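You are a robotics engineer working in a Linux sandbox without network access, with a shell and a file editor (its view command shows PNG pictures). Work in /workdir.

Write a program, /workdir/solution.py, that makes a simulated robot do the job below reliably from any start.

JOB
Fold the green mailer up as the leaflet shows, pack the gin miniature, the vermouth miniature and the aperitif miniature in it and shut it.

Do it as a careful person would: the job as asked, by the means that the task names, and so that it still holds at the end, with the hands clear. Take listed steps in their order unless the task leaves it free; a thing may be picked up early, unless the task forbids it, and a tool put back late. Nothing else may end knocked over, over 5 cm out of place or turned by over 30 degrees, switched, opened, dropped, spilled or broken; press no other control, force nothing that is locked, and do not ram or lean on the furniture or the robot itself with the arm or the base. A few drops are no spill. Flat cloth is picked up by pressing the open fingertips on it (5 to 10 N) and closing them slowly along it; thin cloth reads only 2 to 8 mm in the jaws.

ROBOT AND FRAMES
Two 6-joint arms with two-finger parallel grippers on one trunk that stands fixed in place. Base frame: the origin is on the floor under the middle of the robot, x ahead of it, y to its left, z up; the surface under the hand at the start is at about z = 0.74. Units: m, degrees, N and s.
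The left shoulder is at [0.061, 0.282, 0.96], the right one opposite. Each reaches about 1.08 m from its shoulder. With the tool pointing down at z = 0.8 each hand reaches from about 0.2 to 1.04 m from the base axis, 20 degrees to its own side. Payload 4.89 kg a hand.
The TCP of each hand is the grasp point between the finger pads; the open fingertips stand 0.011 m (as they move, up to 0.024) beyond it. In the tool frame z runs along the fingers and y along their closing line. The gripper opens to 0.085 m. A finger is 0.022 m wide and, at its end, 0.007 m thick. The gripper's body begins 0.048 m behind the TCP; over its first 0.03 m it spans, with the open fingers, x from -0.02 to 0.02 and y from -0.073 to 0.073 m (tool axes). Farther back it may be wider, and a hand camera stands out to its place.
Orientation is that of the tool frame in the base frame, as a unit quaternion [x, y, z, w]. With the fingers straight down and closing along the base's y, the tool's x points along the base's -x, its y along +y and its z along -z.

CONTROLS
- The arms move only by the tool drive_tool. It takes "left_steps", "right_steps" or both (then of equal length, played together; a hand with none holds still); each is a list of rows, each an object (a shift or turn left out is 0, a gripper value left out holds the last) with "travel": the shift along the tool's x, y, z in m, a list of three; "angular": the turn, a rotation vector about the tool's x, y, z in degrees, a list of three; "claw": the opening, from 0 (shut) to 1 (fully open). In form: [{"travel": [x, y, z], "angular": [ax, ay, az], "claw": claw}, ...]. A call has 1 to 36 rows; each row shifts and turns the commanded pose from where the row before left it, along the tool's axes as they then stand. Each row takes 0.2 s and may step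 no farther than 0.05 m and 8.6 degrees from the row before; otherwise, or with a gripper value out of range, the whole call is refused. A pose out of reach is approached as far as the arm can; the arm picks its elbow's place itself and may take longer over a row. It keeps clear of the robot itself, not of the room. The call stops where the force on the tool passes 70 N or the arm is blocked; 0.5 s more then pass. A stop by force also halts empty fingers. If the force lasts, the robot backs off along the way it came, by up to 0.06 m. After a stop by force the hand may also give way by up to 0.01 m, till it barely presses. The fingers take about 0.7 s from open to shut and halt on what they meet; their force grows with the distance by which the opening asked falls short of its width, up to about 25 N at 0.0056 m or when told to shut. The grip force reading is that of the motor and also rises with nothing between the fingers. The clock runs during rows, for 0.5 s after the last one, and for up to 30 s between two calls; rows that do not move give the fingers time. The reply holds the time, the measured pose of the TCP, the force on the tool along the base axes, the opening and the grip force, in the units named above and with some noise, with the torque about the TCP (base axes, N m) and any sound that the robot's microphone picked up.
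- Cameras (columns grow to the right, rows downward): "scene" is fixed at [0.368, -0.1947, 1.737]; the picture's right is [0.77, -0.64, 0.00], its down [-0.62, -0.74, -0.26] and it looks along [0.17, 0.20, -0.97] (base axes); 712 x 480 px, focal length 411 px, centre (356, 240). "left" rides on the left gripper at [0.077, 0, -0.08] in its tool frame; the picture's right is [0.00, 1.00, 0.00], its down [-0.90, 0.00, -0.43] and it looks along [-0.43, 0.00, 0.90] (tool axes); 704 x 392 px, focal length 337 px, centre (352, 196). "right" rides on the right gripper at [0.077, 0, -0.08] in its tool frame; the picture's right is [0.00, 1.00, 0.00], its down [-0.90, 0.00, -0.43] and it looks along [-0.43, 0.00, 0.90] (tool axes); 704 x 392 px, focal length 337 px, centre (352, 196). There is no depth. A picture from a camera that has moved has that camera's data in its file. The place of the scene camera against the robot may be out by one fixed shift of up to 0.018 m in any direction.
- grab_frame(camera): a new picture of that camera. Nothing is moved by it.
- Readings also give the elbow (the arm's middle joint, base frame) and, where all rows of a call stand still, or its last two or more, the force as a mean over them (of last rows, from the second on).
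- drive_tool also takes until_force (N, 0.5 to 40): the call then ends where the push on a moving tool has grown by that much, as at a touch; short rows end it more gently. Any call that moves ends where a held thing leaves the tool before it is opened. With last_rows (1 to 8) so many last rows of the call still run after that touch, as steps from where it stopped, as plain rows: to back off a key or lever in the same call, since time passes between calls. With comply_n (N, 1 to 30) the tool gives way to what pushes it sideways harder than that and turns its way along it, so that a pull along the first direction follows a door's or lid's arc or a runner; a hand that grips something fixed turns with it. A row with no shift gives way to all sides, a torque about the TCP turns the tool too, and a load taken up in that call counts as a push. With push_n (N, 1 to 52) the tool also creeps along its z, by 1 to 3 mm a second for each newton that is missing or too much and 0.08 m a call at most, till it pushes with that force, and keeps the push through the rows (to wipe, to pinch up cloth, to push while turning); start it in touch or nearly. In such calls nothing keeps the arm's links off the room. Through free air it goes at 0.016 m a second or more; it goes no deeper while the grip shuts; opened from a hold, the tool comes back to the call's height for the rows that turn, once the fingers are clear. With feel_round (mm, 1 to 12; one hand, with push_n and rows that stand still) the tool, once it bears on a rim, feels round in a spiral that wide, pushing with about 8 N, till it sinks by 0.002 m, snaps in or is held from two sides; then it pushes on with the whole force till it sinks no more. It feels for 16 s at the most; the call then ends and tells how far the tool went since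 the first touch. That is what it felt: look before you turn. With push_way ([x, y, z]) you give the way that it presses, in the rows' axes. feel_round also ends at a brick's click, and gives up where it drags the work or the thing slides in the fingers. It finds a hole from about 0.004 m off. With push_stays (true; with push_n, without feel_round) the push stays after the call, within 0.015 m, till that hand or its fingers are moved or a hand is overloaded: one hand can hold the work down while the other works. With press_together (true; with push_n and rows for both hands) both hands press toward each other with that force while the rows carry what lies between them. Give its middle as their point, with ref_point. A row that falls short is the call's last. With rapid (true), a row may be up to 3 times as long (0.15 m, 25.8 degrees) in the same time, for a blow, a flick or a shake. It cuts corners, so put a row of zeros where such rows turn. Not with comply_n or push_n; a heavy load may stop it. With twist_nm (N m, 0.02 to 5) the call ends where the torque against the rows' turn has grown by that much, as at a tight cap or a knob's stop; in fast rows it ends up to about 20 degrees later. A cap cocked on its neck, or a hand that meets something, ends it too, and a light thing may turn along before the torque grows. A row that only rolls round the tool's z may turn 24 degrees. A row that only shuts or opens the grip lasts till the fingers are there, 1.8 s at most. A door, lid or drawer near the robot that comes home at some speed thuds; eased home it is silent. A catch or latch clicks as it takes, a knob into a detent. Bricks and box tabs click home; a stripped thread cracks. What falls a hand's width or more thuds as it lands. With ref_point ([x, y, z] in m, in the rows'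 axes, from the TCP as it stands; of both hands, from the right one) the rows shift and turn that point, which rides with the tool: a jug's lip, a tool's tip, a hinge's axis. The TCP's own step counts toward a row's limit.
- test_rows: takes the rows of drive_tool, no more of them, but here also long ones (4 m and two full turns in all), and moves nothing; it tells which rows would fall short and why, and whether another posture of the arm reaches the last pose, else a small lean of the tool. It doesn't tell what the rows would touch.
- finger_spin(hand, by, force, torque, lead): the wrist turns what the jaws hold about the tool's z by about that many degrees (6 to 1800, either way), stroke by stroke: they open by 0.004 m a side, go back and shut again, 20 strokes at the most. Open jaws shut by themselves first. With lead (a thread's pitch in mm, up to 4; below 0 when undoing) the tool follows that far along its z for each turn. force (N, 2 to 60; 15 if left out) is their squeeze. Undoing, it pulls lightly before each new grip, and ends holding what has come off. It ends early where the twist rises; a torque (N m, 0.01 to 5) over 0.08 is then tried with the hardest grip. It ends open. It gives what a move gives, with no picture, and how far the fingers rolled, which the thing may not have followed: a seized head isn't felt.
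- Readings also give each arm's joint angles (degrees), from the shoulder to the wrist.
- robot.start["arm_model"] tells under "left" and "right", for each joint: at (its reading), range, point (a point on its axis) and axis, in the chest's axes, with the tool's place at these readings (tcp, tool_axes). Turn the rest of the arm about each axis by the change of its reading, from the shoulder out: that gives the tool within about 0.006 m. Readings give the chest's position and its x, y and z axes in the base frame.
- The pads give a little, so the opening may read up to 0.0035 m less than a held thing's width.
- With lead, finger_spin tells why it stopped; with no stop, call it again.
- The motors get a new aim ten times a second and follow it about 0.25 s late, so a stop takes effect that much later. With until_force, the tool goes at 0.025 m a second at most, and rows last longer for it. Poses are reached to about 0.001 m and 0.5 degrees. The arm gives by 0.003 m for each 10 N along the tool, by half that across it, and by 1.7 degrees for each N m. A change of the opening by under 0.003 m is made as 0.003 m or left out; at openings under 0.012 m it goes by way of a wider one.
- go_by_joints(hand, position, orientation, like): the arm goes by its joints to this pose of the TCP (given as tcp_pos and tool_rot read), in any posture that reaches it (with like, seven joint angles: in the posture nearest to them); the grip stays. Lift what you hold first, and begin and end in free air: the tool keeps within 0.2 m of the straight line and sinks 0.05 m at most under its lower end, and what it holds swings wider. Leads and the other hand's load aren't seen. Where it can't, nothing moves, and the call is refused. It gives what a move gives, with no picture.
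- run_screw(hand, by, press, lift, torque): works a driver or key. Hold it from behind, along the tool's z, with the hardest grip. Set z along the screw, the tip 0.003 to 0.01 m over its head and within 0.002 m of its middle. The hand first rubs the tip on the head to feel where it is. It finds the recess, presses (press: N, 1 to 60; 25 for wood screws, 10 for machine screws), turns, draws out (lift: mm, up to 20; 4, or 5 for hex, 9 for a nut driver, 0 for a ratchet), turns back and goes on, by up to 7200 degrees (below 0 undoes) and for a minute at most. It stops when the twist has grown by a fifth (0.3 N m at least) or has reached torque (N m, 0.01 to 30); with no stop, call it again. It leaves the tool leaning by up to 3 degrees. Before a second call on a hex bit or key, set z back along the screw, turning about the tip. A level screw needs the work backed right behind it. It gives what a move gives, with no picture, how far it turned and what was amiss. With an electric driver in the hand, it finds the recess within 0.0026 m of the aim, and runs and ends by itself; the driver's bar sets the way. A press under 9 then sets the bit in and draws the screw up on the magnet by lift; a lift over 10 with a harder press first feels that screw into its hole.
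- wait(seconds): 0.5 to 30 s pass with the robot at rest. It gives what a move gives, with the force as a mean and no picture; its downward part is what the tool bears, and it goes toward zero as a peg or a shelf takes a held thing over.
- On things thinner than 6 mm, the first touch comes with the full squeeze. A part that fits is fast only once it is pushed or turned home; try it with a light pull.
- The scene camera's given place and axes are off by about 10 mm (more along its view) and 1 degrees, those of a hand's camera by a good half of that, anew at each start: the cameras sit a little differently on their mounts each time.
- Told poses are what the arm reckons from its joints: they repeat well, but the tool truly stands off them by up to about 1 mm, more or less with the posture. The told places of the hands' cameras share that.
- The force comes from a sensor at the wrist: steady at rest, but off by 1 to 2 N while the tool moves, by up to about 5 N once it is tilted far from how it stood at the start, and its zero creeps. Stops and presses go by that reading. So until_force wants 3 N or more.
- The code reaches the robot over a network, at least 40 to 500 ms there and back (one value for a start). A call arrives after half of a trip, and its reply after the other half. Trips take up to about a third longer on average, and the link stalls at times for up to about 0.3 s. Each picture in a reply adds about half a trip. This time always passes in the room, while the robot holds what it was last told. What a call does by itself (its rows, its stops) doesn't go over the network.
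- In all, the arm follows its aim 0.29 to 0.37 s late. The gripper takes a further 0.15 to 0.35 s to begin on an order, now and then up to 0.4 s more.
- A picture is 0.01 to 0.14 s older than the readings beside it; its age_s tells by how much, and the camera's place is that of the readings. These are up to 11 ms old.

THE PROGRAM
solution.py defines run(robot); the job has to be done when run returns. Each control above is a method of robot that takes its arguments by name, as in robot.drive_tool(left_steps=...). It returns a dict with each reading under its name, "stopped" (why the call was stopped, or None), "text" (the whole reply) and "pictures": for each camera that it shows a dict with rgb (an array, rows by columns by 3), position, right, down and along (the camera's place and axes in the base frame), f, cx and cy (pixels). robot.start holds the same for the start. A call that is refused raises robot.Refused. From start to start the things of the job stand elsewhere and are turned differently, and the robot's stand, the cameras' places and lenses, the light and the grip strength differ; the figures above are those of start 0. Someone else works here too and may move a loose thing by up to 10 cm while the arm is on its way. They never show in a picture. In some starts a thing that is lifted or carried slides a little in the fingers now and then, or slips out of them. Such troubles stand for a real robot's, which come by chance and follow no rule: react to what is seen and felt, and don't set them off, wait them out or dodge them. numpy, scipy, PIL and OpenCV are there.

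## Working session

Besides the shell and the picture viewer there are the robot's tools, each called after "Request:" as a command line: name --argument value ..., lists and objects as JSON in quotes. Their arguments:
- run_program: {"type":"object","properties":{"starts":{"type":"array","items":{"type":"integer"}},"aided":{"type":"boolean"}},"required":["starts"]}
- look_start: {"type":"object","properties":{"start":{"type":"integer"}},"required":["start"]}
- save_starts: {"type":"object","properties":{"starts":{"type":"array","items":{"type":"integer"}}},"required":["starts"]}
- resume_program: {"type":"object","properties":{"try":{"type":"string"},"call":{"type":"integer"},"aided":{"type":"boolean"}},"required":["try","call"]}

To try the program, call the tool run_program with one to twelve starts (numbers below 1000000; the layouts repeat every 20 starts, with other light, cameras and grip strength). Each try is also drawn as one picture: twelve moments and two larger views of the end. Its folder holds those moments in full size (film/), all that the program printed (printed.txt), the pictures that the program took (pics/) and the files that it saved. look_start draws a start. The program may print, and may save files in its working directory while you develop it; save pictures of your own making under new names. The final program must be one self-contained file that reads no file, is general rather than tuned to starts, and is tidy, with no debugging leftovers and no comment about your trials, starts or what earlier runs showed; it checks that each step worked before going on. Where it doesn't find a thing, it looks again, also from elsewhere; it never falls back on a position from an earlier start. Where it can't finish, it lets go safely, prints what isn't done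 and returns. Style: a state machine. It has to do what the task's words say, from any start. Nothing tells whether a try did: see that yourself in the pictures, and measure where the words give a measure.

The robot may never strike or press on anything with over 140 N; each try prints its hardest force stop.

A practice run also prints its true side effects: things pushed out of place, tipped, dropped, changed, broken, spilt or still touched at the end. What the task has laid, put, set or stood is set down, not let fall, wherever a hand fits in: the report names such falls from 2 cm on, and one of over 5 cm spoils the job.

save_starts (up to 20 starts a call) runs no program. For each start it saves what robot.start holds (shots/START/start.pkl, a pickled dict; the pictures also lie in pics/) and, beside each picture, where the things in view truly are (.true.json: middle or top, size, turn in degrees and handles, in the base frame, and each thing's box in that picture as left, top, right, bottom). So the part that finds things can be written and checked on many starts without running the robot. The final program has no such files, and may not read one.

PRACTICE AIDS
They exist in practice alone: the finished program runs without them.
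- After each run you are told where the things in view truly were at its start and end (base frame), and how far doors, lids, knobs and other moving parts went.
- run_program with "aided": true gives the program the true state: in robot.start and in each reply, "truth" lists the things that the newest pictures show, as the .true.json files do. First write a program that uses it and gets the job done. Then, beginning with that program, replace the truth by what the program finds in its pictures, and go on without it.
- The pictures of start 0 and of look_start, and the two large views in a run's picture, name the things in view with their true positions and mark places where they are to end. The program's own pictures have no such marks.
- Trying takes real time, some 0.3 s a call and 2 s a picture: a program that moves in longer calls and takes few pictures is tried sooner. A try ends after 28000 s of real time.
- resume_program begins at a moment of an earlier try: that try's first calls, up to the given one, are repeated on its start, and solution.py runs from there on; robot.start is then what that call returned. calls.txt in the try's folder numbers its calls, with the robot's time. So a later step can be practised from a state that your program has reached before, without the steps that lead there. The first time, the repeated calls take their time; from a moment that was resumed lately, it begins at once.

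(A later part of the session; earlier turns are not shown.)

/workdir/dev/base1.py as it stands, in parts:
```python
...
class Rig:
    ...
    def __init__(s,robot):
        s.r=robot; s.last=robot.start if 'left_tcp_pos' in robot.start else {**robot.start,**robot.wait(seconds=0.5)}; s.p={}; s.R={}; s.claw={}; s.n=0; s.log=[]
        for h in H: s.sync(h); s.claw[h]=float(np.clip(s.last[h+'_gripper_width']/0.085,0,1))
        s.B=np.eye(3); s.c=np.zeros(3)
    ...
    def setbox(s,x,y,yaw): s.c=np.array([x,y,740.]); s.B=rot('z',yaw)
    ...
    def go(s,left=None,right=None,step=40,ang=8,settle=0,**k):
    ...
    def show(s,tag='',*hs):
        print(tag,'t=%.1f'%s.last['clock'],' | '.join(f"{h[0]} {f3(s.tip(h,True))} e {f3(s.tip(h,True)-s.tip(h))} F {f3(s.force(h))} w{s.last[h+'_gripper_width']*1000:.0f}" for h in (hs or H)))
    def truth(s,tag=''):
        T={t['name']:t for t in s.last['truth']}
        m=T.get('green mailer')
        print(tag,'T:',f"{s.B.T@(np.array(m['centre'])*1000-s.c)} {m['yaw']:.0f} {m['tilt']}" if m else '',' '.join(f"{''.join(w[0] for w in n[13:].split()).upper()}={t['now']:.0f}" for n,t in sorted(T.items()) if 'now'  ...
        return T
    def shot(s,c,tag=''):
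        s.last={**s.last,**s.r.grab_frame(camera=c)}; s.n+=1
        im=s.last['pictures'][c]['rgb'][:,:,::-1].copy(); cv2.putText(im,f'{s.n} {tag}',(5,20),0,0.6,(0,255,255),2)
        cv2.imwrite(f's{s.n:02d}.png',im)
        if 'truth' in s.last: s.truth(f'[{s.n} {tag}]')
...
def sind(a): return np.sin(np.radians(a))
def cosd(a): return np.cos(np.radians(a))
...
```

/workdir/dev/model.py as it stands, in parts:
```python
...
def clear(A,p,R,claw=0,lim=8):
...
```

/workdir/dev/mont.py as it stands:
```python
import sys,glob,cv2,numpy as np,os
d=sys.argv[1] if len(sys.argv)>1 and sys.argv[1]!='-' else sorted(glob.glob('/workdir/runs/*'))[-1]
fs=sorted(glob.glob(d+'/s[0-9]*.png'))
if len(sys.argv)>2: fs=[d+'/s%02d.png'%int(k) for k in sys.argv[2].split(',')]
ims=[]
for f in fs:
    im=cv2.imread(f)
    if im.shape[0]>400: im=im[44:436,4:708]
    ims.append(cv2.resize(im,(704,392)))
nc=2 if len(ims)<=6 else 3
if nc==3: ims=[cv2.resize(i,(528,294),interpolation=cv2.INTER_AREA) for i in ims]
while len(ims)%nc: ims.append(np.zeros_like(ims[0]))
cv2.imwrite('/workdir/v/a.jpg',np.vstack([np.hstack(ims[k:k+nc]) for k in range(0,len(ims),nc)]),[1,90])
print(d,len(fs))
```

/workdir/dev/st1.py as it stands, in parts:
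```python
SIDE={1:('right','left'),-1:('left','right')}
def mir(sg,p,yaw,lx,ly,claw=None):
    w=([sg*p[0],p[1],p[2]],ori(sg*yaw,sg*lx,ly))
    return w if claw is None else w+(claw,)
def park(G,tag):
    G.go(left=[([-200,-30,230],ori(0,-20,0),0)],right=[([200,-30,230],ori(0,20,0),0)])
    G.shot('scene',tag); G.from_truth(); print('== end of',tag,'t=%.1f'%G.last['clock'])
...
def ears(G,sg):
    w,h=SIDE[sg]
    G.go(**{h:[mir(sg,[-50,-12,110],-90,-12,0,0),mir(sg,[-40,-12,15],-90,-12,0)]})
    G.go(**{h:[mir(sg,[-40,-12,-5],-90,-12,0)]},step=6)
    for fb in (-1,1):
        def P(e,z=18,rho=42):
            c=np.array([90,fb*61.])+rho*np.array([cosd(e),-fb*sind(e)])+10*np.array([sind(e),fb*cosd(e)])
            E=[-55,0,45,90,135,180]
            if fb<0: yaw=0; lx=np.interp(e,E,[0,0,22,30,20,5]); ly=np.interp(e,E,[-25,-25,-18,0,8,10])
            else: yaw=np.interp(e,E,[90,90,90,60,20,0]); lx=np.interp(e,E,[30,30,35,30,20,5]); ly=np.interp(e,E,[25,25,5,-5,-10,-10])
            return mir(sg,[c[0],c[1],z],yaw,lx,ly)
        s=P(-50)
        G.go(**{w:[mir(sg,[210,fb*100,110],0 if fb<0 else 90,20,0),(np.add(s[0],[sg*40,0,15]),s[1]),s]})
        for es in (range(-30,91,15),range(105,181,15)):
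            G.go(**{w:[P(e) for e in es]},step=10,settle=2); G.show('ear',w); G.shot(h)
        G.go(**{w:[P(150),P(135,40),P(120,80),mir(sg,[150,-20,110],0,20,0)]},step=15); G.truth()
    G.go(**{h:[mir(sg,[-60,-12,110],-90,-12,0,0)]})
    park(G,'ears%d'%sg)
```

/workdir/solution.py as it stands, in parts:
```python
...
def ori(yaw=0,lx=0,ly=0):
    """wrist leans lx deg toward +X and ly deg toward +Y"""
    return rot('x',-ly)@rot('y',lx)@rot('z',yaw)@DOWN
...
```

```bash
cd /workdir && dev/L; python3 dev/mont.py
```

```text
ear t=108.2 r 99.2,-21.9,17.3 e -0.8,-2.9,-0.7 F 3.8,-5.4,1.1 w0
[1 ] T: [-29.9  35.1   1. ] -45 0 BW=74 FW=86 LBE=-10 LFE=-30 LWT=1 L=14 RFE=-110
ear t=112.0 r 47.7,-51.9,18.9 e -0.3,-0.9,0.9 F 1.1,-0.2,-0.6 w0
[2 ] T: [-30.7  36.2   1. ] -44 0 BW=74 FW=86 LBE=-10 LFE=-30 LWT=1 L=14 RFE=-69
 T: [-30.7  36.2   1. ] -44 0 BW=74 FW=86 LBE=-10 LFE=-30 LWT=1 L=14 RFE=-69
ear t=124.5 r 99.8,17.1,18.1 e -0.2,-1.9,0.1 F 1.6,-0.6,0.7 w0
[3 ] T: [-30.7  36.2   1. ] -43 0 BW=74 FW=85 LBE=-10 LFE=-30 LWT=1 L=14 RFE=-104
ear t=128.2 r 49.8,49.0,18.3 e 1.8,-2.0,0.3 F 10.5,-2.1,0.5 w0
[4 ] T: [-69.6  33.3   1. ] -20 0 BW=72 FW=86 LBE=-10 LFE=-30 LWT=1 L=13 RFE=-140
 T: [-68.7  33.1   1. ] -20 0 BW=72 FW=84 LBE=-10 LFE=-30 LWT=1 L=13 RFE=-94
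[5 ears1] T: [-68.7  33.1   2. ] -21 0 BW=70 LBE=-10 LFE=-30 LWT=1 L=13 RFE=-79 TF=1
== end of ears1 t=136.3
ear t=151.4 l -100.5,-20.4,16.7 e -0.5,-1.4,-1.3 F -3.0,-5.4,0.6 w0
[6 ] T: [34.8 34.8  1. ] -57 0 BW=72 FW=84 LFE=-104 LWT=1 L=13 RBE=-10 RFE=-78
ear t=155.1 l -47.5,-50.4,18.0 e 0.5,0.6,-0.0 F 0.5,0.2,0.4 w0
[7 ] T: [36.7 35.5  1. ] -60 0 BW=72 FW=84 LFE=-101 L=13 RBE=-10 RFE=-76
 T: [36.7 35.5  1. ] -60 0 BW=72 FW=84 LFE=-101 L=13 RBE=-10 RFE=-76
ear t=167.6 l -100.3,18.3,18.1 e -0.3,-0.7,0.1 F -0.4,0.2,-0.3 w0
[8 ] T: [36.7 35.5  1. ] -60 0 BW=72 FW=84 LFE=-101 L=13 RBE=-10 RFE=-76
ear t=171.4 l -50.3,49.0,18.6 e -2.3,-2.0,0.6 F -7.5,-4.6,2.1 w0
[9 ] T: [68.8 32.8  1. ] -80 0 BW=72 FW=85 LFE=-140 L=13 RBE=-10 RFE=-69
 T: [68.8 32.8  1. ] -80 0 BW=72 FW=84 LFE=-100 L=13 RBE=-10 RFE=-69
[10 ears-1] T: [66.  31.8  2. ] -80 0 BW=70 L=13 RBE=-10 RFE=-69 TF=1
== end of ears-1 t=179.5
/workdir/runs/019_start9 10
```

```bash
cd /workdir && python3 - <<'E'
s=open('dev/st1.py').read()
s=s.replace("""G.go(**{w:[mir(sg,[210,fb*100,110],0 if fb<0 else 90,20,0),(np.add(s[0],[sg*40,0,15]),s[1]),s]})""",
"""G.go(**{w:[mir(sg,[200,fb*60,130],0 if fb<0 else 90,25,0),([sg*190,fb*140,110],s[1]),([sg*125,fb*140,30],s[1]),([sg*112,fb*125,18],s[1])]})""").replace("range(-30,91,15)","range(-45,91,15)")
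open('dev/st1.py','w').write(s)
E
dev/mk 'G.from_truth(); ears(G,1); ears(G,-1)'; python3 dev/dry.py
```

```text
call 6 arms 36 links 5,5 row 11 [] (15, 'body', 'link', 11)
calls 34 time 86
```

Request:
resume_program --try "018_start9" --call 40 --aided true

```text
start 9: the program ran to its end; ended at 181 s after 34 calls; force stops 0; side effects: none; picture: runs/020_start9/film.png
truly, at the start (base frame, m): green mailer middle [0.551, 0.015, 0.741], turned -80.0 degrees; gin miniature middle [0.777, 0.257, 0.75], turned 93.0 degrees; green mailer inside top [0.555, 0.016, 0.743], turned -80.0 degrees; vermouth miniature middle [0.693, 0.346, 0.75], turned -60.0 degrees; aperitif miniature middle [0.698, -0.203, 0.75], turned -96.0 degrees; green mailer right inner wall middle [0.584, -0.179, 0.741], turned to 0.0 degrees (shut 90.0, open 0.0); green mailer right wall top middle [0.578, -0.144, 0.741], turned to 0.0 degrees (shut 90.0, open 0.0); green mailer right back ear middle [0.659, -0.084, 0.741], turned to 0.0 degrees (shut 90.0, open 0.0); green mailer right outer wall middle [0.572, -0.109, 0.741], turned to -0.0 degrees (shut 90.0, open 0.0); green mailer right lid wing middle [0.748, -0.059, 0.741], turned to 0.0 degrees (shut 90.0, open 0.0); green mailer left inner wall middle [0.517, 0.21, 0.741], turned to 0.0 degrees (shut 90.0, open 0.0); green mailer right front ear middle [0.482, -0.115, 0.741], turned to -0.0 degrees (shut 90.0, open 0.0); green mailer left wall top middle [0.523, 0.175, 0.741], turned to 0.0 degrees (shut 90.0, open 0.0); green mailer left back ear middle [0.62, 0.145, 0.741], turned to 0.0 degrees (shut 90.0, open 0.0); green mailer left outer wall middle [0.529, 0.139, 0.741], turned to -0.0 degrees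 (shut 90.0, open 0.0); green mailer back wall middle [0.641, 0.031, 0.741], turned to -0.0 degrees (shut 90.0, open 0.0)
truly, at the end (base frame, m): green mailer middle [0.548, 0.012, 0.741], turned -83.0 degrees; gin miniature middle [0.777, 0.257, 0.75], turned 93.0 degrees; green mailer inside top [0.552, 0.013, 0.743], turned -83.0 degrees; vermouth miniature middle [0.693, 0.346, 0.75], turned -60.0 degrees; aperitif miniature middle [0.698, -0.203, 0.75], turned -96.0 degrees; green mailer right lid wing middle [0.645, -0.079, 0.86], turned to 33.4 degrees (shut 90.0, open 0.0); green mailer left lid wing middle [0.623, 0.126, 0.86], turned to 25.7 degrees (shut 90.0, open 0.0); green mailer right front ear middle [0.515, -0.081, 0.779], turned to 92.5 degrees (shut 90.0, open 0.0); green mailer left front ear middle [0.494, 0.095, 0.779], turned to 92.4 degrees (shut 90.0, open 0.0); green mailer right inner wall middle [0.572, -0.184, 0.743], turned to 0.0 degrees (shut 90.0, open 0.0); green mailer left inner wall middle [0.525, 0.208, 0.743], turned to -0.0 degrees (shut 90.0, open 0.0); green mailer right back ear middle [0.607, -0.071, 0.781], turned to 91.4 degrees (shut 90.0, open 0.0); green mailer right wall top middle [0.568, -0.149, 0.742], turned to 0.0 degrees (shut 90.0, open 0.0); green mailer tuck flap middle [0.663, 0.026, 0.941], turned to 0.9 degrees (shut 90.0, open 0.0); green mailer left back ear middle [0.585, 0.107, 0.781], turned to 90.1 degrees (shut 90.0, open 0.0); green mailer left wall top middle [0.529, 0.173, 0.742], turned to 1.0 degrees (shut 90.0, open 0.0)
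truly, parts that move: green mailer right inner wall turns from 90 (shut) to 0 (open) degrees: 0 at the start, 0 to 0 on the way, 0 at the end; green mailer right wall top turns from 90 (shut) to 0 (open) degrees: 0 at the start, 0 to 0 on the way, 0 at the end; green mailer right back ear turns from 90 (shut) to 0 (open) degrees: 0 at the start, -9.9 to 172 on the way, 91.4 at the end; green mailer right outer wall turns from 90 (shut) to 0 (open) degrees: -0 at the start, -0 to 0.7 on the way, 0.7 at the end; green mailer right lid wing turns from 90 (shut) to 0 (open) degrees: 0 at the start, 0 to 59.9 on the way, 33.4 at the end; green mailer left inner wall turns from 90 (shut) to 0 (open) degrees: 0 at the start, 0 to 0 on the way, -0 at the end; green mailer right front ear turns from 90 (shut) to 0 (open) degrees: -0 at the start, -28.8 to 172 on the way, 92.5 at the end; green mailer left wall top turns from 90 (shut) to 0 (open) degrees: 0 at the start, 0 to 1.2 on the way, 1 at the end
```

```bash
cd /workdir && dev/L; python3 dev/mont.py
```

```text
ear t=109.0 r 99.7,-20.0,18.3 e -0.3,-1.0,0.3 F 2.3,-0.6,1.0 w0
[1 ] T: [0. 0. 1.] -81 0 BW=80 FW=88 LBE=-10 LFE=-30 RBE=-10 RFE=87
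ear t=112.7 r 48.2,-49.7,20.3 e 0.2,1.3,2.3 F 4.3,8.0,1.2 w0
[2 ] T: [-0.3 -2.   1. ] -83 0 BW=80 FW=80 LBE=-10 LFE=-32 LWT=1 L=15 RBE=-10 RFE=172
 T: [-0.3 -2.   1. ] -83 0 BW=80 FW=80 LBE=-10 LFE=-32 LWT=1 L=15 RFE=93
ear t=126.2 r 98.9,17.5,19.3 e -1.1,-1.5,1.3 F 4.2,-0.6,1.1 w0
[3 ] T: [-1.   0.2  1. ] -82 0 BW=76 FW=81 LBE=-10 LFE=-31 LOW=1 RBE=92 RFE=93 RLW=60
ear t=129.9 r 46.2,49.8,19.1 e -1.8,-1.2,1.1 F 0.2,-1.7,1.9 w0
[4 ] T: [-1.   0.2  1. ] -82 0 BW=61 FW=81 LBE=-9 LFE=-31 LOW=1 LWT=1 L=13 RBE=172 RFE=92 RLW=34
 T: [-1.   0.2  1. ] -82 0 BW=61 FW=81 LBE=-9 LFE=-31 LOW=1 LWT=1 RBE=92 RFE=92 RLW=33
[5 ears1] T: [-1.   0.2  1. ] -82 0 LFE=-31 LOW=1 LWT=1 RBE=92 RFE=92 RLW=33
== end of ears1 t=138.0
ear t=152.0 l -100.2,-19.4,18.5 e -0.2,-0.4,0.5 F -0.3,0.3,0.0 w0
[6 ] T: [0. 0. 1.] -82 0 BW=61 FW=89 LBE=-9 LFE=87 LOW=1 LWT=1 RBE=92 RFE=92
ear t=155.7 l -47.7,-51.2,19.0 e 0.3,-0.2,1.0 F 0.4,2.1,1.8 w0
[7 ] T: [0. 0. 1.] -82 0 BW=61 FW=62 LBE=-9 LFE=172 LOW=1 LWT=1 RBE=92 RFE=92 RLW=33
 T: [0. 0. 1.] -82 0 BW=61 FW=71 LFE=92 LOW=1 LWT=1 RBE=91 RFE=92
ear t=169.3 l -100.0,18.7,18.9 e -0.0,-0.3,0.9 F -2.9,0.6,1.5 w0
[8 ] T: [1.4 2.8 1. ] -83 0 BW=78 FW=71 LBE=90 LFE=92 LLW=51 LWT=1 RBE=91 RFE=92 ROW=1
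ear t=173.0 l -47.7,50.4,18.1 e 0.3,-0.6,0.1 F 0.0,-0.6,0.1 w0
[9 ] T: [1.4 2.8 1. ] -83 0 BW=66 FW=71 LBE=170 LFE=92 LLW=26 L=13 RBE=91 RFE=92 ROW=1
 T: [1.4 2.8 1. ] -83 0 BW=66 FW=71 LBE=90 LFE=92 LLW=26 LWT=1 RBE=91 RFE=92 ROW=1
[10 ears-1] T: [1.3 1.8 1. ] -83 0 LBE=90 LFE=92 LLW=26 LWT=1 RBE=91 RFE=92 RLW=33 TF=1
== end of ears-1 t=181.1
/workdir/runs/020_start9 10
```

```bash
cd /workdir && cat >> dev/st1.py <<'E'
def side_lift(G,sg):
    w,h=SIDE[sg]
    G.go(**{h:[mir(sg,[-50,-5,110],-90,-15,0,0),mir(sg,[-35,-5,15],-90,-15,0)],w:[mir(sg,[250,0,110],0,0,0,0),mir(sg,[248,0,12],0,0,0)]})
    G.go(**{h:[mir(sg,[-35,-5,-6],-90,-15,0)],w:[mir(sg,[248,0,0.3],0,0,0)]},step=5,settle=2); G.show()
    def arc(a,r): return mir(sg,[93.4+7+r*cosd(a),0,0.3+r*sind(a)],0,0,0)
    r0=131.5
    G.go(**{w:[arc(0,r0)]},step=3,settle=2); G.show('pre',w)
    G.go(**{w:[arc(a,r0) for a in (3,8,14,20,27,35)]},step=8,settle=2); G.show('',w); G.truth()
    G.go(**{w:[arc(a,r0-3) for a in (45,55,62)]},step=8,settle=2); G.show('',w); G.truth()
    G.go(**{w:[arc(50,r0),arc(40,r0+5),arc(30,r0+25)]},step=15,settle=2); G.shot(w)
def side_roll(G,sg):
    w,h=SIDE[sg]
    def P(a):
        lean=np.interp(a,[30,90],[30,0]); E=np.array([93.4,1.5])+135*np.array([cosd(a),sind(a)])
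        c=E-22*np.array([sind(lean),cosd(lean)])+20*np.array([cosd(lean),-sind(lean)])
        return mir(sg,[c[0],0,c[1]],0,lean,0,0)
    G.go(**{w:[mir(sg,[250,0,30],0,30,0)]+[P(a) for a in range(25,96,10)]},step=12,settle=2); G.show('up',w); G.shot(h)
    T=np.array([90,66.5])
    def Q(al,op,r=50):
        c=T+r*np.array([cosd(al),sind(al)])+3*np.array([sind(al),-cosd(al)])
        return mir(sg,[c[0]+7+op/2,0,c[1]],0,0,0,op/85.2)
    G.go(**{w:[Q(105,0),Q(120,10),Q(135,30),Q(150,50)]},step=6,settle=2); G.show('150',w); G.truth()
    G.go(**{w:[Q(165,56),Q(180,56)]},step=6,settle=2); G.show('180',w); G.shot(h)
    def S(al,r=48):
        c=T+r*np.array([cosd(al),sind(al)])+4.8*np.array([sind(al),-cosd(al)]); op=96-c[0]
        return mir(sg,[96-op/2,0,c[1]],0,0,0,op/85.2)
    for als in ((190,200),(210,220),(230,240),(250,260)):
        G.go(**{w:[S(a) for a in als]},step=4,settle=3); G.show(str(als[-1]),w); G.truth()
    G.shot(h)
    G.go(**{w:[mir(sg,[90,0,20],0,0,0,0)]},step=2,settle=5); G.show('pinch',w); G.truth()
    G.go(**{w:[mir(sg,[90,0,20],0,0,0,0.4)]},step=2,settle=5); G.show('open',w); G.truth()
    G.go(**{w:[mir(sg,[90,0,110],0,0,0,0.4)],h:[mir(sg,[-50,-5,110],-90,-15,0,0)]})
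    park(G,'side')
E
dev/mk 'G.from_truth(); side_lift(G,1); side_roll(G,1)'; python3 dev/dry.py; tail -2 runs/020*/calls.txt
```

```text
calls 22 time 48
73 181.1 s drive_tool
74 181.3 s grab_frame
```

Request:
resume_program --try "020_start9" --call 74 --aided true

```text
start 9: the program ran to its end; ended at 229 s after 22 calls; force stops 0; side effects: none; picture: runs/021_start9/film.png
truly, at the start (base frame, m): green mailer middle [0.551, 0.015, 0.741], turned -80.0 degrees; gin miniature middle [0.777, 0.257, 0.75], turned 93.0 degrees; green mailer inside top [0.555, 0.016, 0.743], turned -80.0 degrees; vermouth miniature middle [0.693, 0.346, 0.75], turned -60.0 degrees; aperitif miniature middle [0.698, -0.203, 0.75], turned -96.0 degrees; green mailer right inner wall middle [0.584, -0.179, 0.741], turned to 0.0 degrees (shut 90.0, open 0.0); green mailer right wall top middle [0.578, -0.144, 0.741], turned to 0.0 degrees (shut 90.0, open 0.0); green mailer right back ear middle [0.659, -0.084, 0.741], turned to 0.0 degrees (shut 90.0, open 0.0); green mailer right outer wall middle [0.572, -0.109, 0.741], turned to -0.0 degrees (shut 90.0, open 0.0); green mailer right lid wing middle [0.748, -0.059, 0.741], turned to 0.0 degrees (shut 90.0, open 0.0); green mailer left inner wall middle [0.517, 0.21, 0.741], turned to 0.0 degrees (shut 90.0, open 0.0); green mailer right front ear middle [0.482, -0.115, 0.741], turned to -0.0 degrees (shut 90.0, open 0.0); green mailer left wall top middle [0.523, 0.175, 0.741], turned to 0.0 degrees (shut 90.0, open 0.0); green mailer left back ear middle [0.62, 0.145, 0.741], turned to 0.0 degrees (shut 90.0, open 0.0); green mailer left outer wall middle [0.529, 0.139, 0.741], turned to -0.0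 degrees (shut 90.0, open 0.0); green mailer back wall middle [0.641, 0.031, 0.741], turned to -0.0 degrees (shut 90.0, open 0.0)
truly, at the end (base frame, m): green mailer middle [0.549, 0.012, 0.741], turned -83.0 degrees; gin miniature middle [0.777, 0.257, 0.75], turned 93.0 degrees; green mailer inside top [0.553, 0.013, 0.743], turned -83.0 degrees; vermouth miniature middle [0.693, 0.346, 0.75], turned -60.0 degrees; aperitif miniature middle [0.698, -0.203, 0.75], turned -96.0 degrees; green mailer right lid wing middle [0.645, -0.08, 0.86], turned to 33.4 degrees (shut 90.0, open 0.0); green mailer left lid wing middle [0.624, 0.125, 0.86], turned to 25.6 degrees (shut 90.0, open 0.0); green mailer right front ear middle [0.516, -0.082, 0.779], turned to 89.9 degrees (shut 90.0, open 0.0); green mailer left front ear middle [0.495, 0.095, 0.779], turned to 92.4 degrees (shut 90.0, open 0.0); green mailer right inner wall middle [0.572, -0.184, 0.743], turned to 0.5 degrees (shut 90.0, open 0.0); green mailer left inner wall middle [0.526, 0.208, 0.743], turned to -0.0 degrees (shut 90.0, open 0.0); green mailer right back ear middle [0.607, -0.071, 0.781], turned to 91.4 degrees (shut 90.0, open 0.0); green mailer left back ear middle [0.586, 0.107, 0.781], turned to 90.0 degrees (shut 90.0, open 0.0); green mailer right wall top middle [0.568, -0.149, 0.742], turned to 0.3 degrees (shut 90.0, open 0.0); green mailer left wall top middle [0.53, 0.173, 0.742], turned to 1.0 degrees (shut 90.0, open 0.0); green mailer tuck flap middle [0.664, 0.025, 0.941], turned to 0.8 degrees (shut 90.0, open 0.0)
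truly, parts that move: green mailer right inner wall turns from 90 (shut) to 0 (open) degrees: 0 at the start, 0 to 0.5 on the way, 0.5 at the end; green mailer right wall top turns from 90 (shut) to 0 (open) degrees: 0 at the start, 0 to 0.3 on the way, 0.3 at the end; green mailer right back ear turns from 90 (shut) to 0 (open) degrees: 0 at the start, -9.9 to 172 on the way, 91.4 at the end; green mailer right outer wall turns from 90 (shut) to 0 (open) degrees: -0 at the start, -0 to 0.8 on the way, 0.4 at the end; green mailer right lid wing turns from 90 (shut) to 0 (open) degrees: 0 at the start, 0 to 59.9 on the way, 33.4 at the end; green mailer left inner wall turns from 90 (shut) to 0 (open) degrees: 0 at the start, 0 to 0 on the way, -0 at the end; green mailer right front ear turns from 90 (shut) to 0 (open) degrees: -0 at the start, -28.8 to 172 on the way, 89.9 at the end; green mailer left wall top turns from 90 (shut) to 0 (open) degrees: 0 at the start, 0 to 1.2 on the way, 1 at the end
```

```bash
cd /workdir && dev/L; python3 dev/mont.py
```

```text
 t=187.2 l -37.0,-4.5,4.3 e -2.0,0.5,10.3 F -2.4,-5.7,27.4 w0 | r 248.3,-1.0,0.9 e 0.3,-1.0,0.6 F 0.5,0.1,-0.2 w0
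pre t=189.5 r 233.9,-1.0,0.8 e 2.0,-1.0,0.5 F 6.1,1.1,-0.8 w0
 t=193.2 r 208.4,-0.5,76.2 e 0.3,-0.5,0.5 F 1.1,-0.4,-0.6 w0
 T: [0.1 1.  1. ] -83 0 BW=66 FW=71 LBE=90 LFE=92 LWT=1 RFE=92 RLW=33
 t=195.9 r 161.7,-0.5,113.6 e 1.0,-0.5,-0.2 F 0.6,0.0,-0.4 w0
 T: [0.1 1.  1. ] -83 0 BW=66 FW=71 LBE=90 LFE=92 LWT=1 RBE=91 RFE=92 RLW=33
[1 ] T: [0.1 1.  1. ] -83 0 BW=66 FW=71 LBE=90 LFE=92 LWT=1 L=13 RBE=91 RFE=92
up t=205.1 r 101.6,-0.9,114.2 e -0.1,-0.9,0.2 F 0.8,0.0,-0.1 w0
[2 ] T: [0.1 1.  1. ] -83 0 BW=66 FW=71 LBE=90 LFE=92 LWT=1 L=13 RBE=91 RFE=92 RLW=33
150 t=208.4 r 80.2,-0.8,94.1 e -0.0,-0.8,0.0 F 0.5,0.0,0.1 w50
 T: [0.1 1.  1. ] -83 0 BW=66 FW=71 LBE=90 LFE=92 LWT=1 L=13 RBE=91 RFE=92 RLW=33
180 t=210.8 r 75.5,-0.5,69.0 e 0.5,-0.5,-0.5 F 0.5,-0.2,0.2 w56
[3 ] T: [0.1 1.  1. ] -83 0 BW=66 FW=71 LBE=90 LFE=92 LWT=1 RBE=91 RFE=92 RLW=33
200 t=213.4 r 70.7,-0.8,54.3 e 1.1,-0.8,-0.2 F 0.4,-0.0,-0.1 w53
 T: [0.1 1.  1. ] -83 0 BW=66 FW=71 LBE=90 LFE=92 LWT=1 RBE=91 RFE=92 RLW=33
220 t=215.6 r 73.4,-1.2,38.8 e 0.3,-1.2,-0.5 F 0.0,0.1,0.2 w46
 T: [0.1 1.  1. ] -83 0 BW=66 FW=71 LBE=90 LFE=92 LWT=1 RBE=91 RFE=92 RLW=33
240 t=217.7 r 79.6,-1.4,26.7 e 0.7,-1.4,-0.6 F 0.2,-0.3,0.1 w34
 T: [0.1 1.  1. ] -83 0 BW=66 FW=71 LBE=90 LFE=92 LWT=1 RBE=91 RFE=92 RLW=33
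260 t=219.8 r 86.8,-0.3,19.8 e 0.3,-0.3,-0.2 F -0.1,-0.2,0.0 w19
 T: [0.1 1.  1. ] -83 0 BW=66 FW=71 LBE=90 LFE=92 RBE=91 RFE=92 RLW=33
[4 ] T: [0.1 1.  1. ] -83 0 BW=66 FW=71 LBE=90 LFE=92 RBE=91 RFE=92 RLW=33
pinch t=222.2 r 89.9,-0.9,19.7 e -0.1,-0.9,-0.3 F 0.0,1.7,1.1 w3
 T: [0.1 1.  1. ] -83 0 BW=66 FW=72 LBE=90 LFE=92 RBE=91 RFE=91 RLW=33
open t=224.5 r 90.8,-1.2,20.1 e 0.8,-1.2,0.1 F 0.0,0.2,-0.4 w34
 T: [0.1 1.  1. ] -83 0 BW=66 FW=72 LBE=90 LFE=92 RBE=91 RFE=90 RLW=33
[5 side] T: [0.1 1.  1. ] -83 0 LBE=90 LFE=92 LLW=26 LWT=1 RBE=91 RFE=90 RLW=33 TF=1
== end of side t=228.9
/workdir/runs/021_start9 5
```

View /workdir/v/a.jpg

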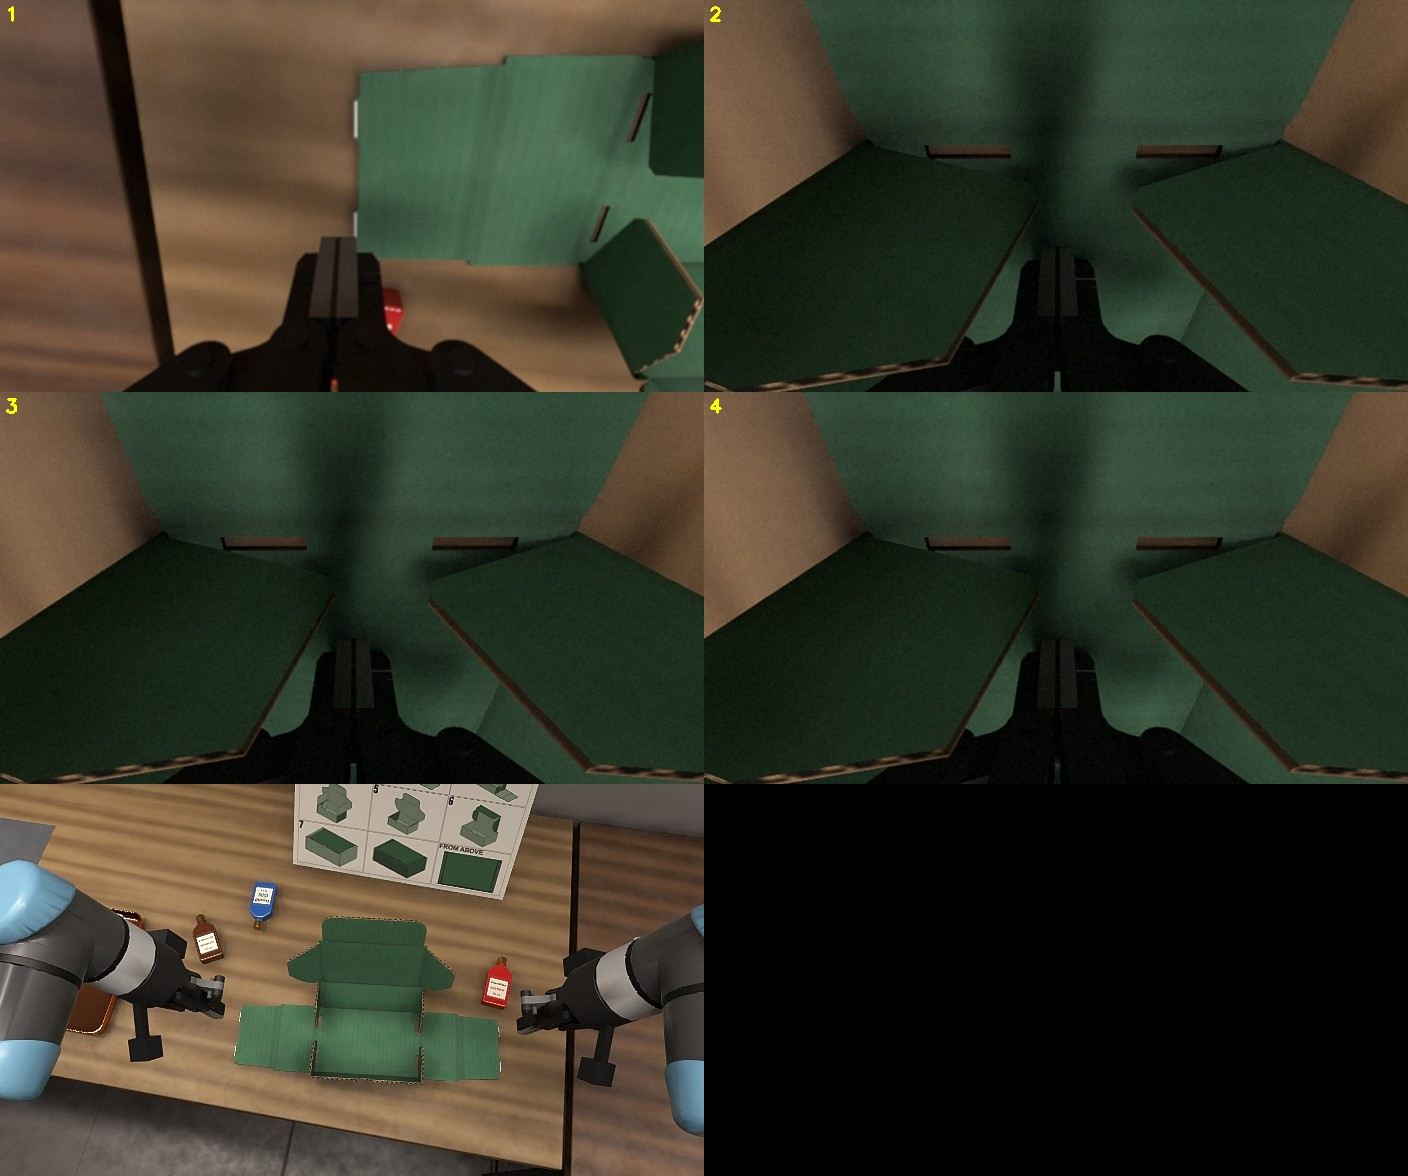

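```bash
cd /workdir && python3 - <<'E'
s=open('dev/st1.py').read()
a=s.index("def side_lift"); b=s.index("def side_roll")
s=s[:a]+'''def side_lift(G,sg):
    w,h=SIDE[sg]
    G.go(**{h:[mir(sg,[-50,-5,110],-90,-15,0,0),mir(sg,[-35,-5,15],-90,-15,0)],w:[mir(sg,[250,0,110],90,0,0,0),mir(sg,[250,0,12],90,0,0)]})
    G.go(**{h:[mir(sg,[-35,-5,-5],-90,-15,0)],w:[mir(sg,[250,0,-0.3],90,0,0)]},step=5,settle=2); G.show()
    def arc(a,r): return mir(sg,[93.4+11+r*cosd(a),0,-0.3+r*sind(a)],90,0,0)
    r0=130.5
    G.go(**{w:[arc(0,r0)]},step=3,settle=2); G.show('pre',w)
    for a in (2,5,10): G.go(**{w:[arc(a,r0)]},step=3,settle=2); G.show('',w); G.truth()
    G.go(**{w:[arc(a,r0) for a in (14,20,27,35)]},step=8,settle=2); G.show('',w); G.truth()
    G.go(**{w:[arc(a,r0-3) for a in (45,55,62)]},step=8,settle=2); G.show('',w); G.truth()
    G.go(**{w:[arc(50,r0),arc(40,r0+5),arc(30,r0+25)]},step=15,settle=2); G.shot(w)
'''+s[b:]
s=s.replace("G.go(**{w:[mir(sg,[250,0,30],0,30,0)]+","G.go(**{w:[mir(sg,[270,0,70],0,30,0),mir(sg,[250,0,30],0,30,0)]+")
open('dev/st1.py','w').write(s)
s=open('dev/base1.py').read()
s=s.replace("if 'now' in t and abs(t['now'])>0.5))","if 'now' in t and abs(t['now']-s.seen.get(n,0))>0.7))\n        s.seen.update({n:t['now'] for n,t in T.items() if 'now' in t and abs(t['now']-s.seen.get(n,0))>0.7})").replace("s.n=0; s.log=[]","s.n=0; s.seen={}")
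open('dev/base1.py','w').write(s)
E
dev/mk 'G.from_truth(); side_lift(G,1); side_roll(G,1)'; python3 dev/dry.py
```

```text
calls 26 time 55
```

Request:
resume_program --try "020_start9" --call 74 --aided true

```text
start 9: the program ran to its end; ended at 236 s after 26 calls; force stops 0; side effects: none; picture: runs/022_start9/film.png
truly, at the start (base frame, m): green mailer middle [0.551, 0.015, 0.741], turned -80.0 degrees; gin miniature middle [0.777, 0.257, 0.75], turned 93.0 degrees; green mailer inside top [0.555, 0.016, 0.743], turned -80.0 degrees; vermouth miniature middle [0.693, 0.346, 0.75], turned -60.0 degrees; aperitif miniature middle [0.698, -0.203, 0.75], turned -96.0 degrees; green mailer right inner wall middle [0.584, -0.179, 0.741], turned to 0.0 degrees (shut 90.0, open 0.0); green mailer right wall top middle [0.578, -0.144, 0.741], turned to 0.0 degrees (shut 90.0, open 0.0); green mailer right back ear middle [0.659, -0.084, 0.741], turned to 0.0 degrees (shut 90.0, open 0.0); green mailer right outer wall middle [0.572, -0.109, 0.741], turned to -0.0 degrees (shut 90.0, open 0.0); green mailer right lid wing middle [0.748, -0.059, 0.741], turned to 0.0 degrees (shut 90.0, open 0.0); green mailer left inner wall middle [0.517, 0.21, 0.741], turned to 0.0 degrees (shut 90.0, open 0.0); green mailer right front ear middle [0.482, -0.115, 0.741], turned to -0.0 degrees (shut 90.0, open 0.0); green mailer left wall top middle [0.523, 0.175, 0.741], turned to 0.0 degrees (shut 90.0, open 0.0); green mailer left back ear middle [0.62, 0.145, 0.741], turned to 0.0 degrees (shut 90.0, open 0.0); green mailer left outer wall middle [0.529, 0.139, 0.741], turned to -0.0 degrees (shut 90.0, open 0.0); green mailer back wall middle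 [0.641, 0.031, 0.741], turned to -0.0 degrees (shut 90.0, open 0.0)
truly, at the end (base frame, m): green mailer middle [0.549, 0.024, 0.741], turned -84.0 degrees; gin miniature middle [0.777, 0.257, 0.75], turned 93.0 degrees; green mailer inside top [0.553, 0.025, 0.743], turned -84.0 degrees; vermouth miniature middle [0.693, 0.346, 0.75], turned -60.0 degrees; aperitif miniature middle [0.698, -0.203, 0.75], turned -96.0 degrees; green mailer right inner wall middle [0.56, -0.085, 0.825], turned to 52.4 degrees (shut 90.0, open 0.0); green mailer left lid wing middle [0.629, 0.137, 0.858], turned to 25.6 degrees (shut 90.0, open 0.0); green mailer right lid wing middle [0.648, -0.068, 0.859], turned to 33.3 degrees (shut 90.0, open 0.0); green mailer right wall top middle [0.562, -0.106, 0.798], turned to 25.1 degrees (shut 90.0, open 0.0); green mailer left front ear middle [0.496, 0.108, 0.779], turned to 92.2 degrees (shut 90.0, open 0.0); green mailer right front ear middle [0.514, -0.07, 0.779], turned to 88.9 degrees (shut 90.0, open 0.0); green mailer right outer wall middle [0.56, -0.087, 0.768], turned to 55.3 degrees (shut 90.0, open 0.0); green mailer left back ear middle [0.588, 0.119, 0.781], turned to 89.9 degrees (shut 90.0, open 0.0); green mailer left inner wall middle [0.528, 0.22, 0.742], turned to -0.0 degrees (shut 90.0, open 0.0); green mailer left wall top middle [0.532, 0.185, 0.742], turned to 0.9 degrees (shut 90.0, open 0.0); green mailer tuck flap middle [0.67, 0.037, 0.939], turned to 0.8 degrees (shut 90.0, open 0.0)
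truly, parts that move: green mailer right inner wall turns from 90 (shut) to 0 (open) degrees: 0 at the start, 0 to 100 on the way, 52.4 at the end; green mailer right wall top turns from 90 (shut) to 0 (open) degrees: 0 at the start, 0 to 50.9 on the way, 25.1 at the end; green mailer right back ear turns from 90 (shut) to 0 (open) degrees: 0 at the start, 0 to 113.7 on the way, 87.1 at the end; green mailer right outer wall turns from 90 (shut) to 0 (open) degrees: -0 at the start, -0 to 98.1 on the way, 55.3 at the end; green mailer right lid wing turns from 90 (shut) to 0 (open) degrees: 0 at the start, 0 to 33.4 on the way, 33.3 at the end; green mailer left inner wall turns from 90 (shut) to 0 (open) degrees: 0 at the start, 0 to 0 on the way, -0 at the end; green mailer right front ear turns from 90 (shut) to 0 (open) degrees: -0 at the start, -0 to 116.7 on the way, 88.9 at the end; green mailer left wall top turns from 90 (shut) to 0 (open) degrees: 0 at the start, 0 to 1 on the way, 0.9 at the end
```

```bash
cd /workdir && dev/L; python3 dev/mont.py
```

```text
 t=187.0 l -36.6,-4.5,4.3 e -1.6,0.5,9.3 F -2.2,-5.3,24.6 w0 | r 250.4,-1.3,0.1 e 0.4,-1.3,0.4 F 0.3,-0.0,1.2 w0
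pre t=189.3 r 239.1,-1.2,0.1 e 4.2,-1.2,0.4 F 11.1,0.8,2.5 w0
 t=190.8 r 238.8,-1.1,4.0 e 3.9,-1.1,-0.3 F 12.6,-0.1,0.0 w0
 T: [0.1 1.  1. ] -83 0 BW=66 FW=71 LBE=90 LFE=92 LWT=1 L=13 RFE=92 ROW=2
 t=192.5 r 238.3,-1.1,10.9 e 3.9,-1.1,-0.2 F 8.9,-0.6,0.1 w0
 T: [0.1 1.  1. ] -83 0 RIW=2 RWT=3
 t=194.4 r 235.4,-1.1,22.0 e 2.5,-1.1,-0.4 F 7.3,-1.3,0.3 w0
 T: [0.1 1.  1. ] -83 0 RIW=10 ROW=1 RWT=10
 t=197.3 r 212.4,-0.7,74.6 e 1.1,-0.7,0.0 F 3.3,-0.1,0.0 w0
 T: [0.1 1.  1. ] -83 0 RIW=13 RLW=33 ROW=22 RWT=14
 t=200.0 r 164.7,-0.9,113.0 e 0.5,-0.9,0.7 F 1.5,0.1,0.2 w0
 T: [0.1 1.  1. ] -83 0 RIW=11 ROW=47 RWT=21
[1 ] T: [0.1 1.  1. ] -83 0 RBE=91 RIW=1 RWT=8
up t=212.2 r 102.6,-1.3,114.1 e 0.9,-1.3,0.1 F 1.1,-0.0,-0.5 w0
[2 ] T: [0.1 1.  1. ] -83 0 RIW=5 ROW=83 RWT=14
150 t=215.5 r 81.1,-0.9,94.6 e 0.9,-0.9,0.5 F 0.3,-0.0,2.7 w50
 T: [0.1 1.  1. ] -83 0 RBE=109 RFE=116 RIW=13 ROW=97 RWT=33
180 t=217.8 r 75.8,-0.6,70.3 e 0.8,-0.6,0.8 F 1.1,0.4,3.6 w56
[3 ] T: [0.1 1.  1. ] -83 0 RBE=114 RIW=32 RWT=51
200 t=220.6 r 68.6,-0.4,57.7 e -1.1,-0.4,3.2 F -2.0,-0.5,7.7 w55
 T: [0.1 1.  1. ] -83 0 FW=70 RBE=113 RIW=59 ROW=98 RWT=40
220 t=222.7 r 70.4,-0.0,49.8 e -2.7,-0.0,10.5 F -5.7,-4.8,25.2 w56
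 T: [0.1 1.  1. ] -83 0 BW=63 FW=71 RBE=98 RFE=93 RIW=100 ROW=90 RWT=9
240 t=224.8 r 81.5,-0.5,31.1 e 2.6,-0.5,3.8 F 5.5,-0.7,9.5 w44
 T: [0.1 1.  1. ] -83 0 RBE=96 RIW=89 RWT=22
260 t=226.9 r 85.9,-0.3,27.5 e -0.6,-0.3,7.5 F -0.7,-0.5,18.0 w43
 T: [0.1 1.  1. ] -83 0 RBE=88 RFE=90 RIW=90 ROW=86 RWT=24
[4 ] T: [0.1 1.  1. ] -83 0 
  stopped: stopped in row 4 (right hand): the held thing left the tool; the commanded pose is now the measured one
pinch t=228.8 r 86.3,0.5,28.3 e 0.0,0.0,0.0 F -1.5,1.1,3.2 w43
 T: [0.2 2.  1. ] -83 0 RFE=89 RIW=89 RWT=25
  stopped: stopped in row 7 (right hand): the held thing left the tool; the commanded pose is now the measured one
open t=231.3 r 87.1,0.6,29.5 e 0.0,0.0,0.0 F 0.9,-1.3,5.3 w42
 T: [0.2 2.  1. ] -83 0 
  stopped: stopped in row 3 (right hand): the held thing left the tool; the commanded pose is now the measured one
[5 side] T: [-11.8   2.5   1. ] -84 0 LLW=26 RIW=52 ROW=55 TF=1
== end of side t=235.7
/workdir/runs/022_start9 5
```

```bash
cd /workdir && ls runs/020*/film; cat > /tmp/c.py <<'E'
import sys,os; sys.path.insert(0,'/workdir/dev'); sys.path.insert(0,'/workdir'); os.chdir('/tmp/dry')
from model import *
from solution import *
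print=__builtins__.print
fb=1
for e in range(-45,121,15):
    c=np.array([90,fb*61.])+42*np.array([cosd(e),-fb*sind(e)])+10*np.array([sind(e),fb*cosd(e)])
    E=[-55,0,45,90,135,180]
    yaw=np.interp(e,E,[90,90,90,60,20,0]); lx=np.interp(e,E,[30,30,35,30,20,5]); ly=np.interp(e,E,[25,25,5,-5,-10,-10])
    print(e,[clear({'FW':81,'BW':80,'L':15,'RFE':92,'RBE':e+10,'RLW':w},np.array([*c,18]),ori(yaw,lx,ly),lim=20) for w in (0,30,60)])
E
python3 /tmp/c.py
```

```text
00_95s.png
01_95s.png
02_101s.png
03_116s.png
04_126s.png
05_134s.png
06_138s.png
07_147s.png
08_156s.png
09_173s.png
10_181s.png
11_181s.png
-45 ['table:9.9p RBE:-1.5f RLW:11.6l', 'table:9.9p RBE:-1.5f', 'table:9.9p RBE:-1.5f']
-30 ['table:9.9p RBE:-1.5f RLW:16.7l', 'table:9.9p RBE:-1.5f', 'table:9.9p RBE:-1.5f']
-15 ['table:9.9p RBE:-1.4f ROW:17.8p', 'table:9.9p RBE:-1.4f ROW:17.8p', 'table:9.9p RBE:-1.4f ROW:17.8p']
0 ['table:9.9p RBE:2.1f ROW:12.5p', 'table:9.9p RBE:2.1f ROW:12.5p', 'table:9.9p RBE:2.1f ROW:12.5p']
15 ['table:10.2p RBE:0.8f ROW:8.2p RWT:18.4p', 'table:10.2p RBE:0.8f ROW:8.2p RWT:18.4p', 'table:10.2p RBE:0.8f ROW:8.2p RWT:18.4p']
30 ['table:10.6p RBE:1.2f ROW:7.6p RWT:17.6f', 'table:10.6p RBE:1.2f ROW:7.6p RWT:17.6f', 'table:10.6p RBE:1.2f ROW:7.6p RWT:17.6f']
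45 ['table:11.1p RBE:2.3f ROW:8.1p', 'table:11.1p RBE:2.3f ROW:8.1p', 'table:11.1p RBE:2.3f ROW:8.1p']
60 ['table:11.2p RBE:3.6f ROW:8.2p RLW:18.5b', 'table:11.2p RBE:3.6f ROW:8.2p RLW:17.5b', 'table:11.2p RBE:3.6f ROW:8.2p']
75 ['table:11.4p RBE:4.3p ROW:8.4p RLW:16.9b', 'table:11.4p RBE:4.3p ROW:8.4p RLW:8.3b', 'table:11.4p RBE:4.3p ROW:8.4p']
90 ['table:11.5p B:15.6p RFE:14.7f RBE:4.9p ROW:8.5p RLW:17.3b', 'table:11.5p B:15.6p RFE:14.7f RBE:4.9p ROW:8.5p RLW:1.7b', 'table:11.5p B:15.6p RFE:14.7f RBE:4.9p ROW:8.5p RLW:11.2b']
105 ['table:11.9p B:10.8p RFE:4.7f RBE:5.0p ROW:8.9p RLW:16.6b', 'table:11.9p B:10.8p RFE:4.7f RBE:5.0p ROW:8.9p RLW:-1.5b', 'table:11.9p B:10.8p RFE:4.7f RBE:5.0p ROW:8.9p RLW:-1.0b']
120 ['table:12.5p B:9.5p RFE:4.5f RBE:5.1p ROW:10.5p RLW:18.6b', 'table:12.5p B:9.5p RFE:4.5f RBE:5.1p ROW:10.5p RLW:-1.3b', 'table:12.5p B:9.5p RFE:4.5f RBE:5.1p ROW:10.5p RLW:-1.5b']
```

View /workdir/runs/020_start9/film.png

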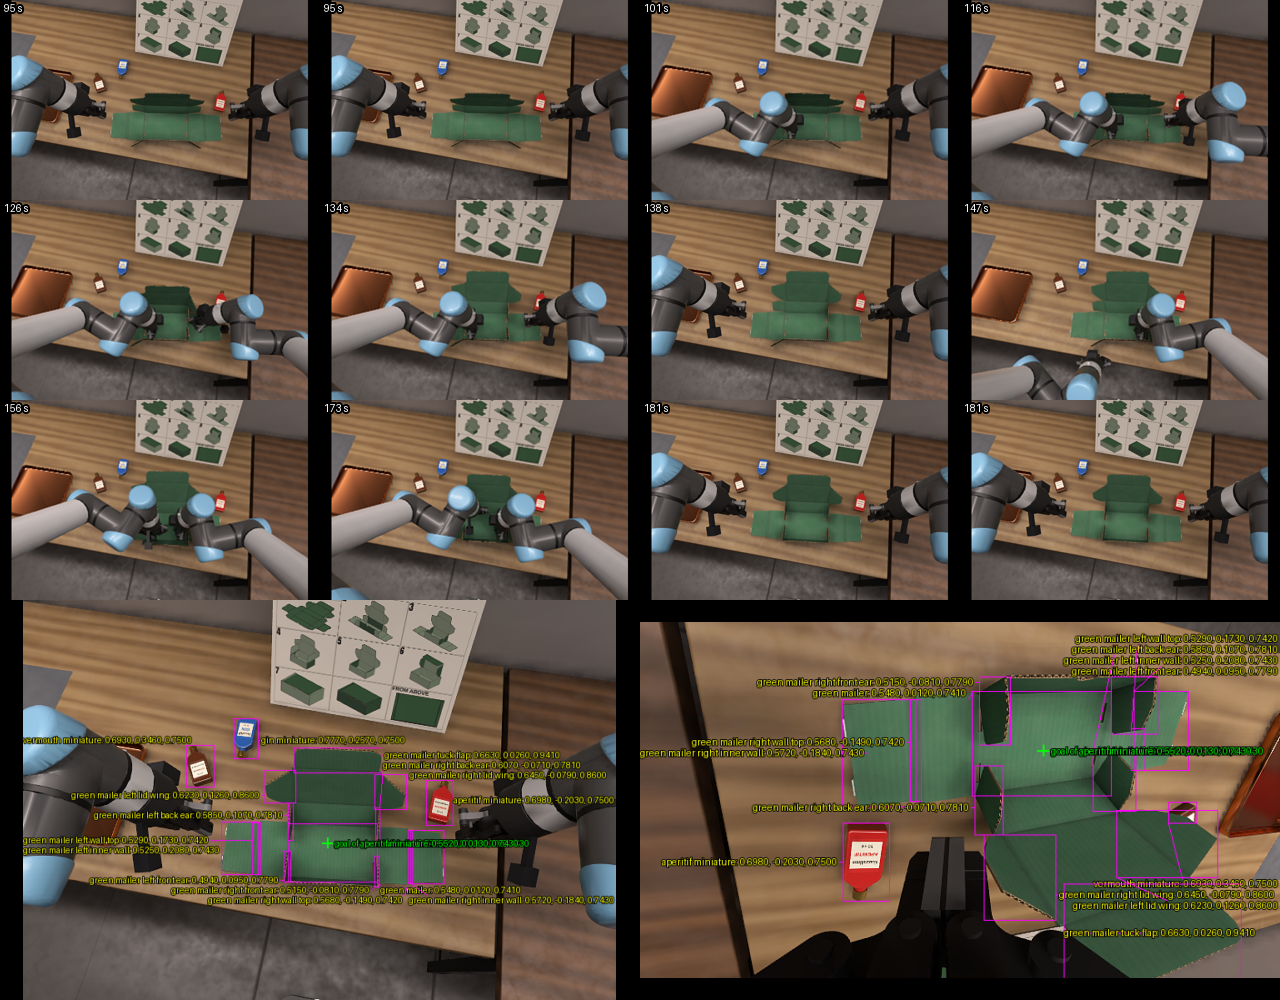

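```bash
cd /workdir && cat >> dev/st1.py <<'E'
def selfie(G):
    G.setbox(550,0,-90); out=[]
    G.go(right=[([160,-60,260],ori(90,65,-25),0)])
    for yaw in (0,-90,90):
        G.go(left=[([-110,40,200],ori(yaw,0,0),0)],settle=2); G.shot('right')
        out.append((G.last['pictures']['right'],G.last['left_tcp_pos'],G.last['left_tool_rot']))
    pickle.dump(out,open('selfie.pkl','wb'))
E
sed -i 's/ori(90,65,-25)/ori(-90,62,-35)/' dev/st1.py; dev/mk 'selfie(G)'; python3 dev/dry.py
```

```text
calls 7 time 15
```

```bash
cd /workdir && sed -i 's/(\[160,-60,260\],ori(-90,62,-35),0)/([100,-60,360],ori(90,58,-30),0)/; s/\[-110,40,200\]/[-110,20,150]/' dev/st1.py; dev/mk 'selfie(G)'; python3 dev/dry.py
```

```text
calls 7 time 16
```

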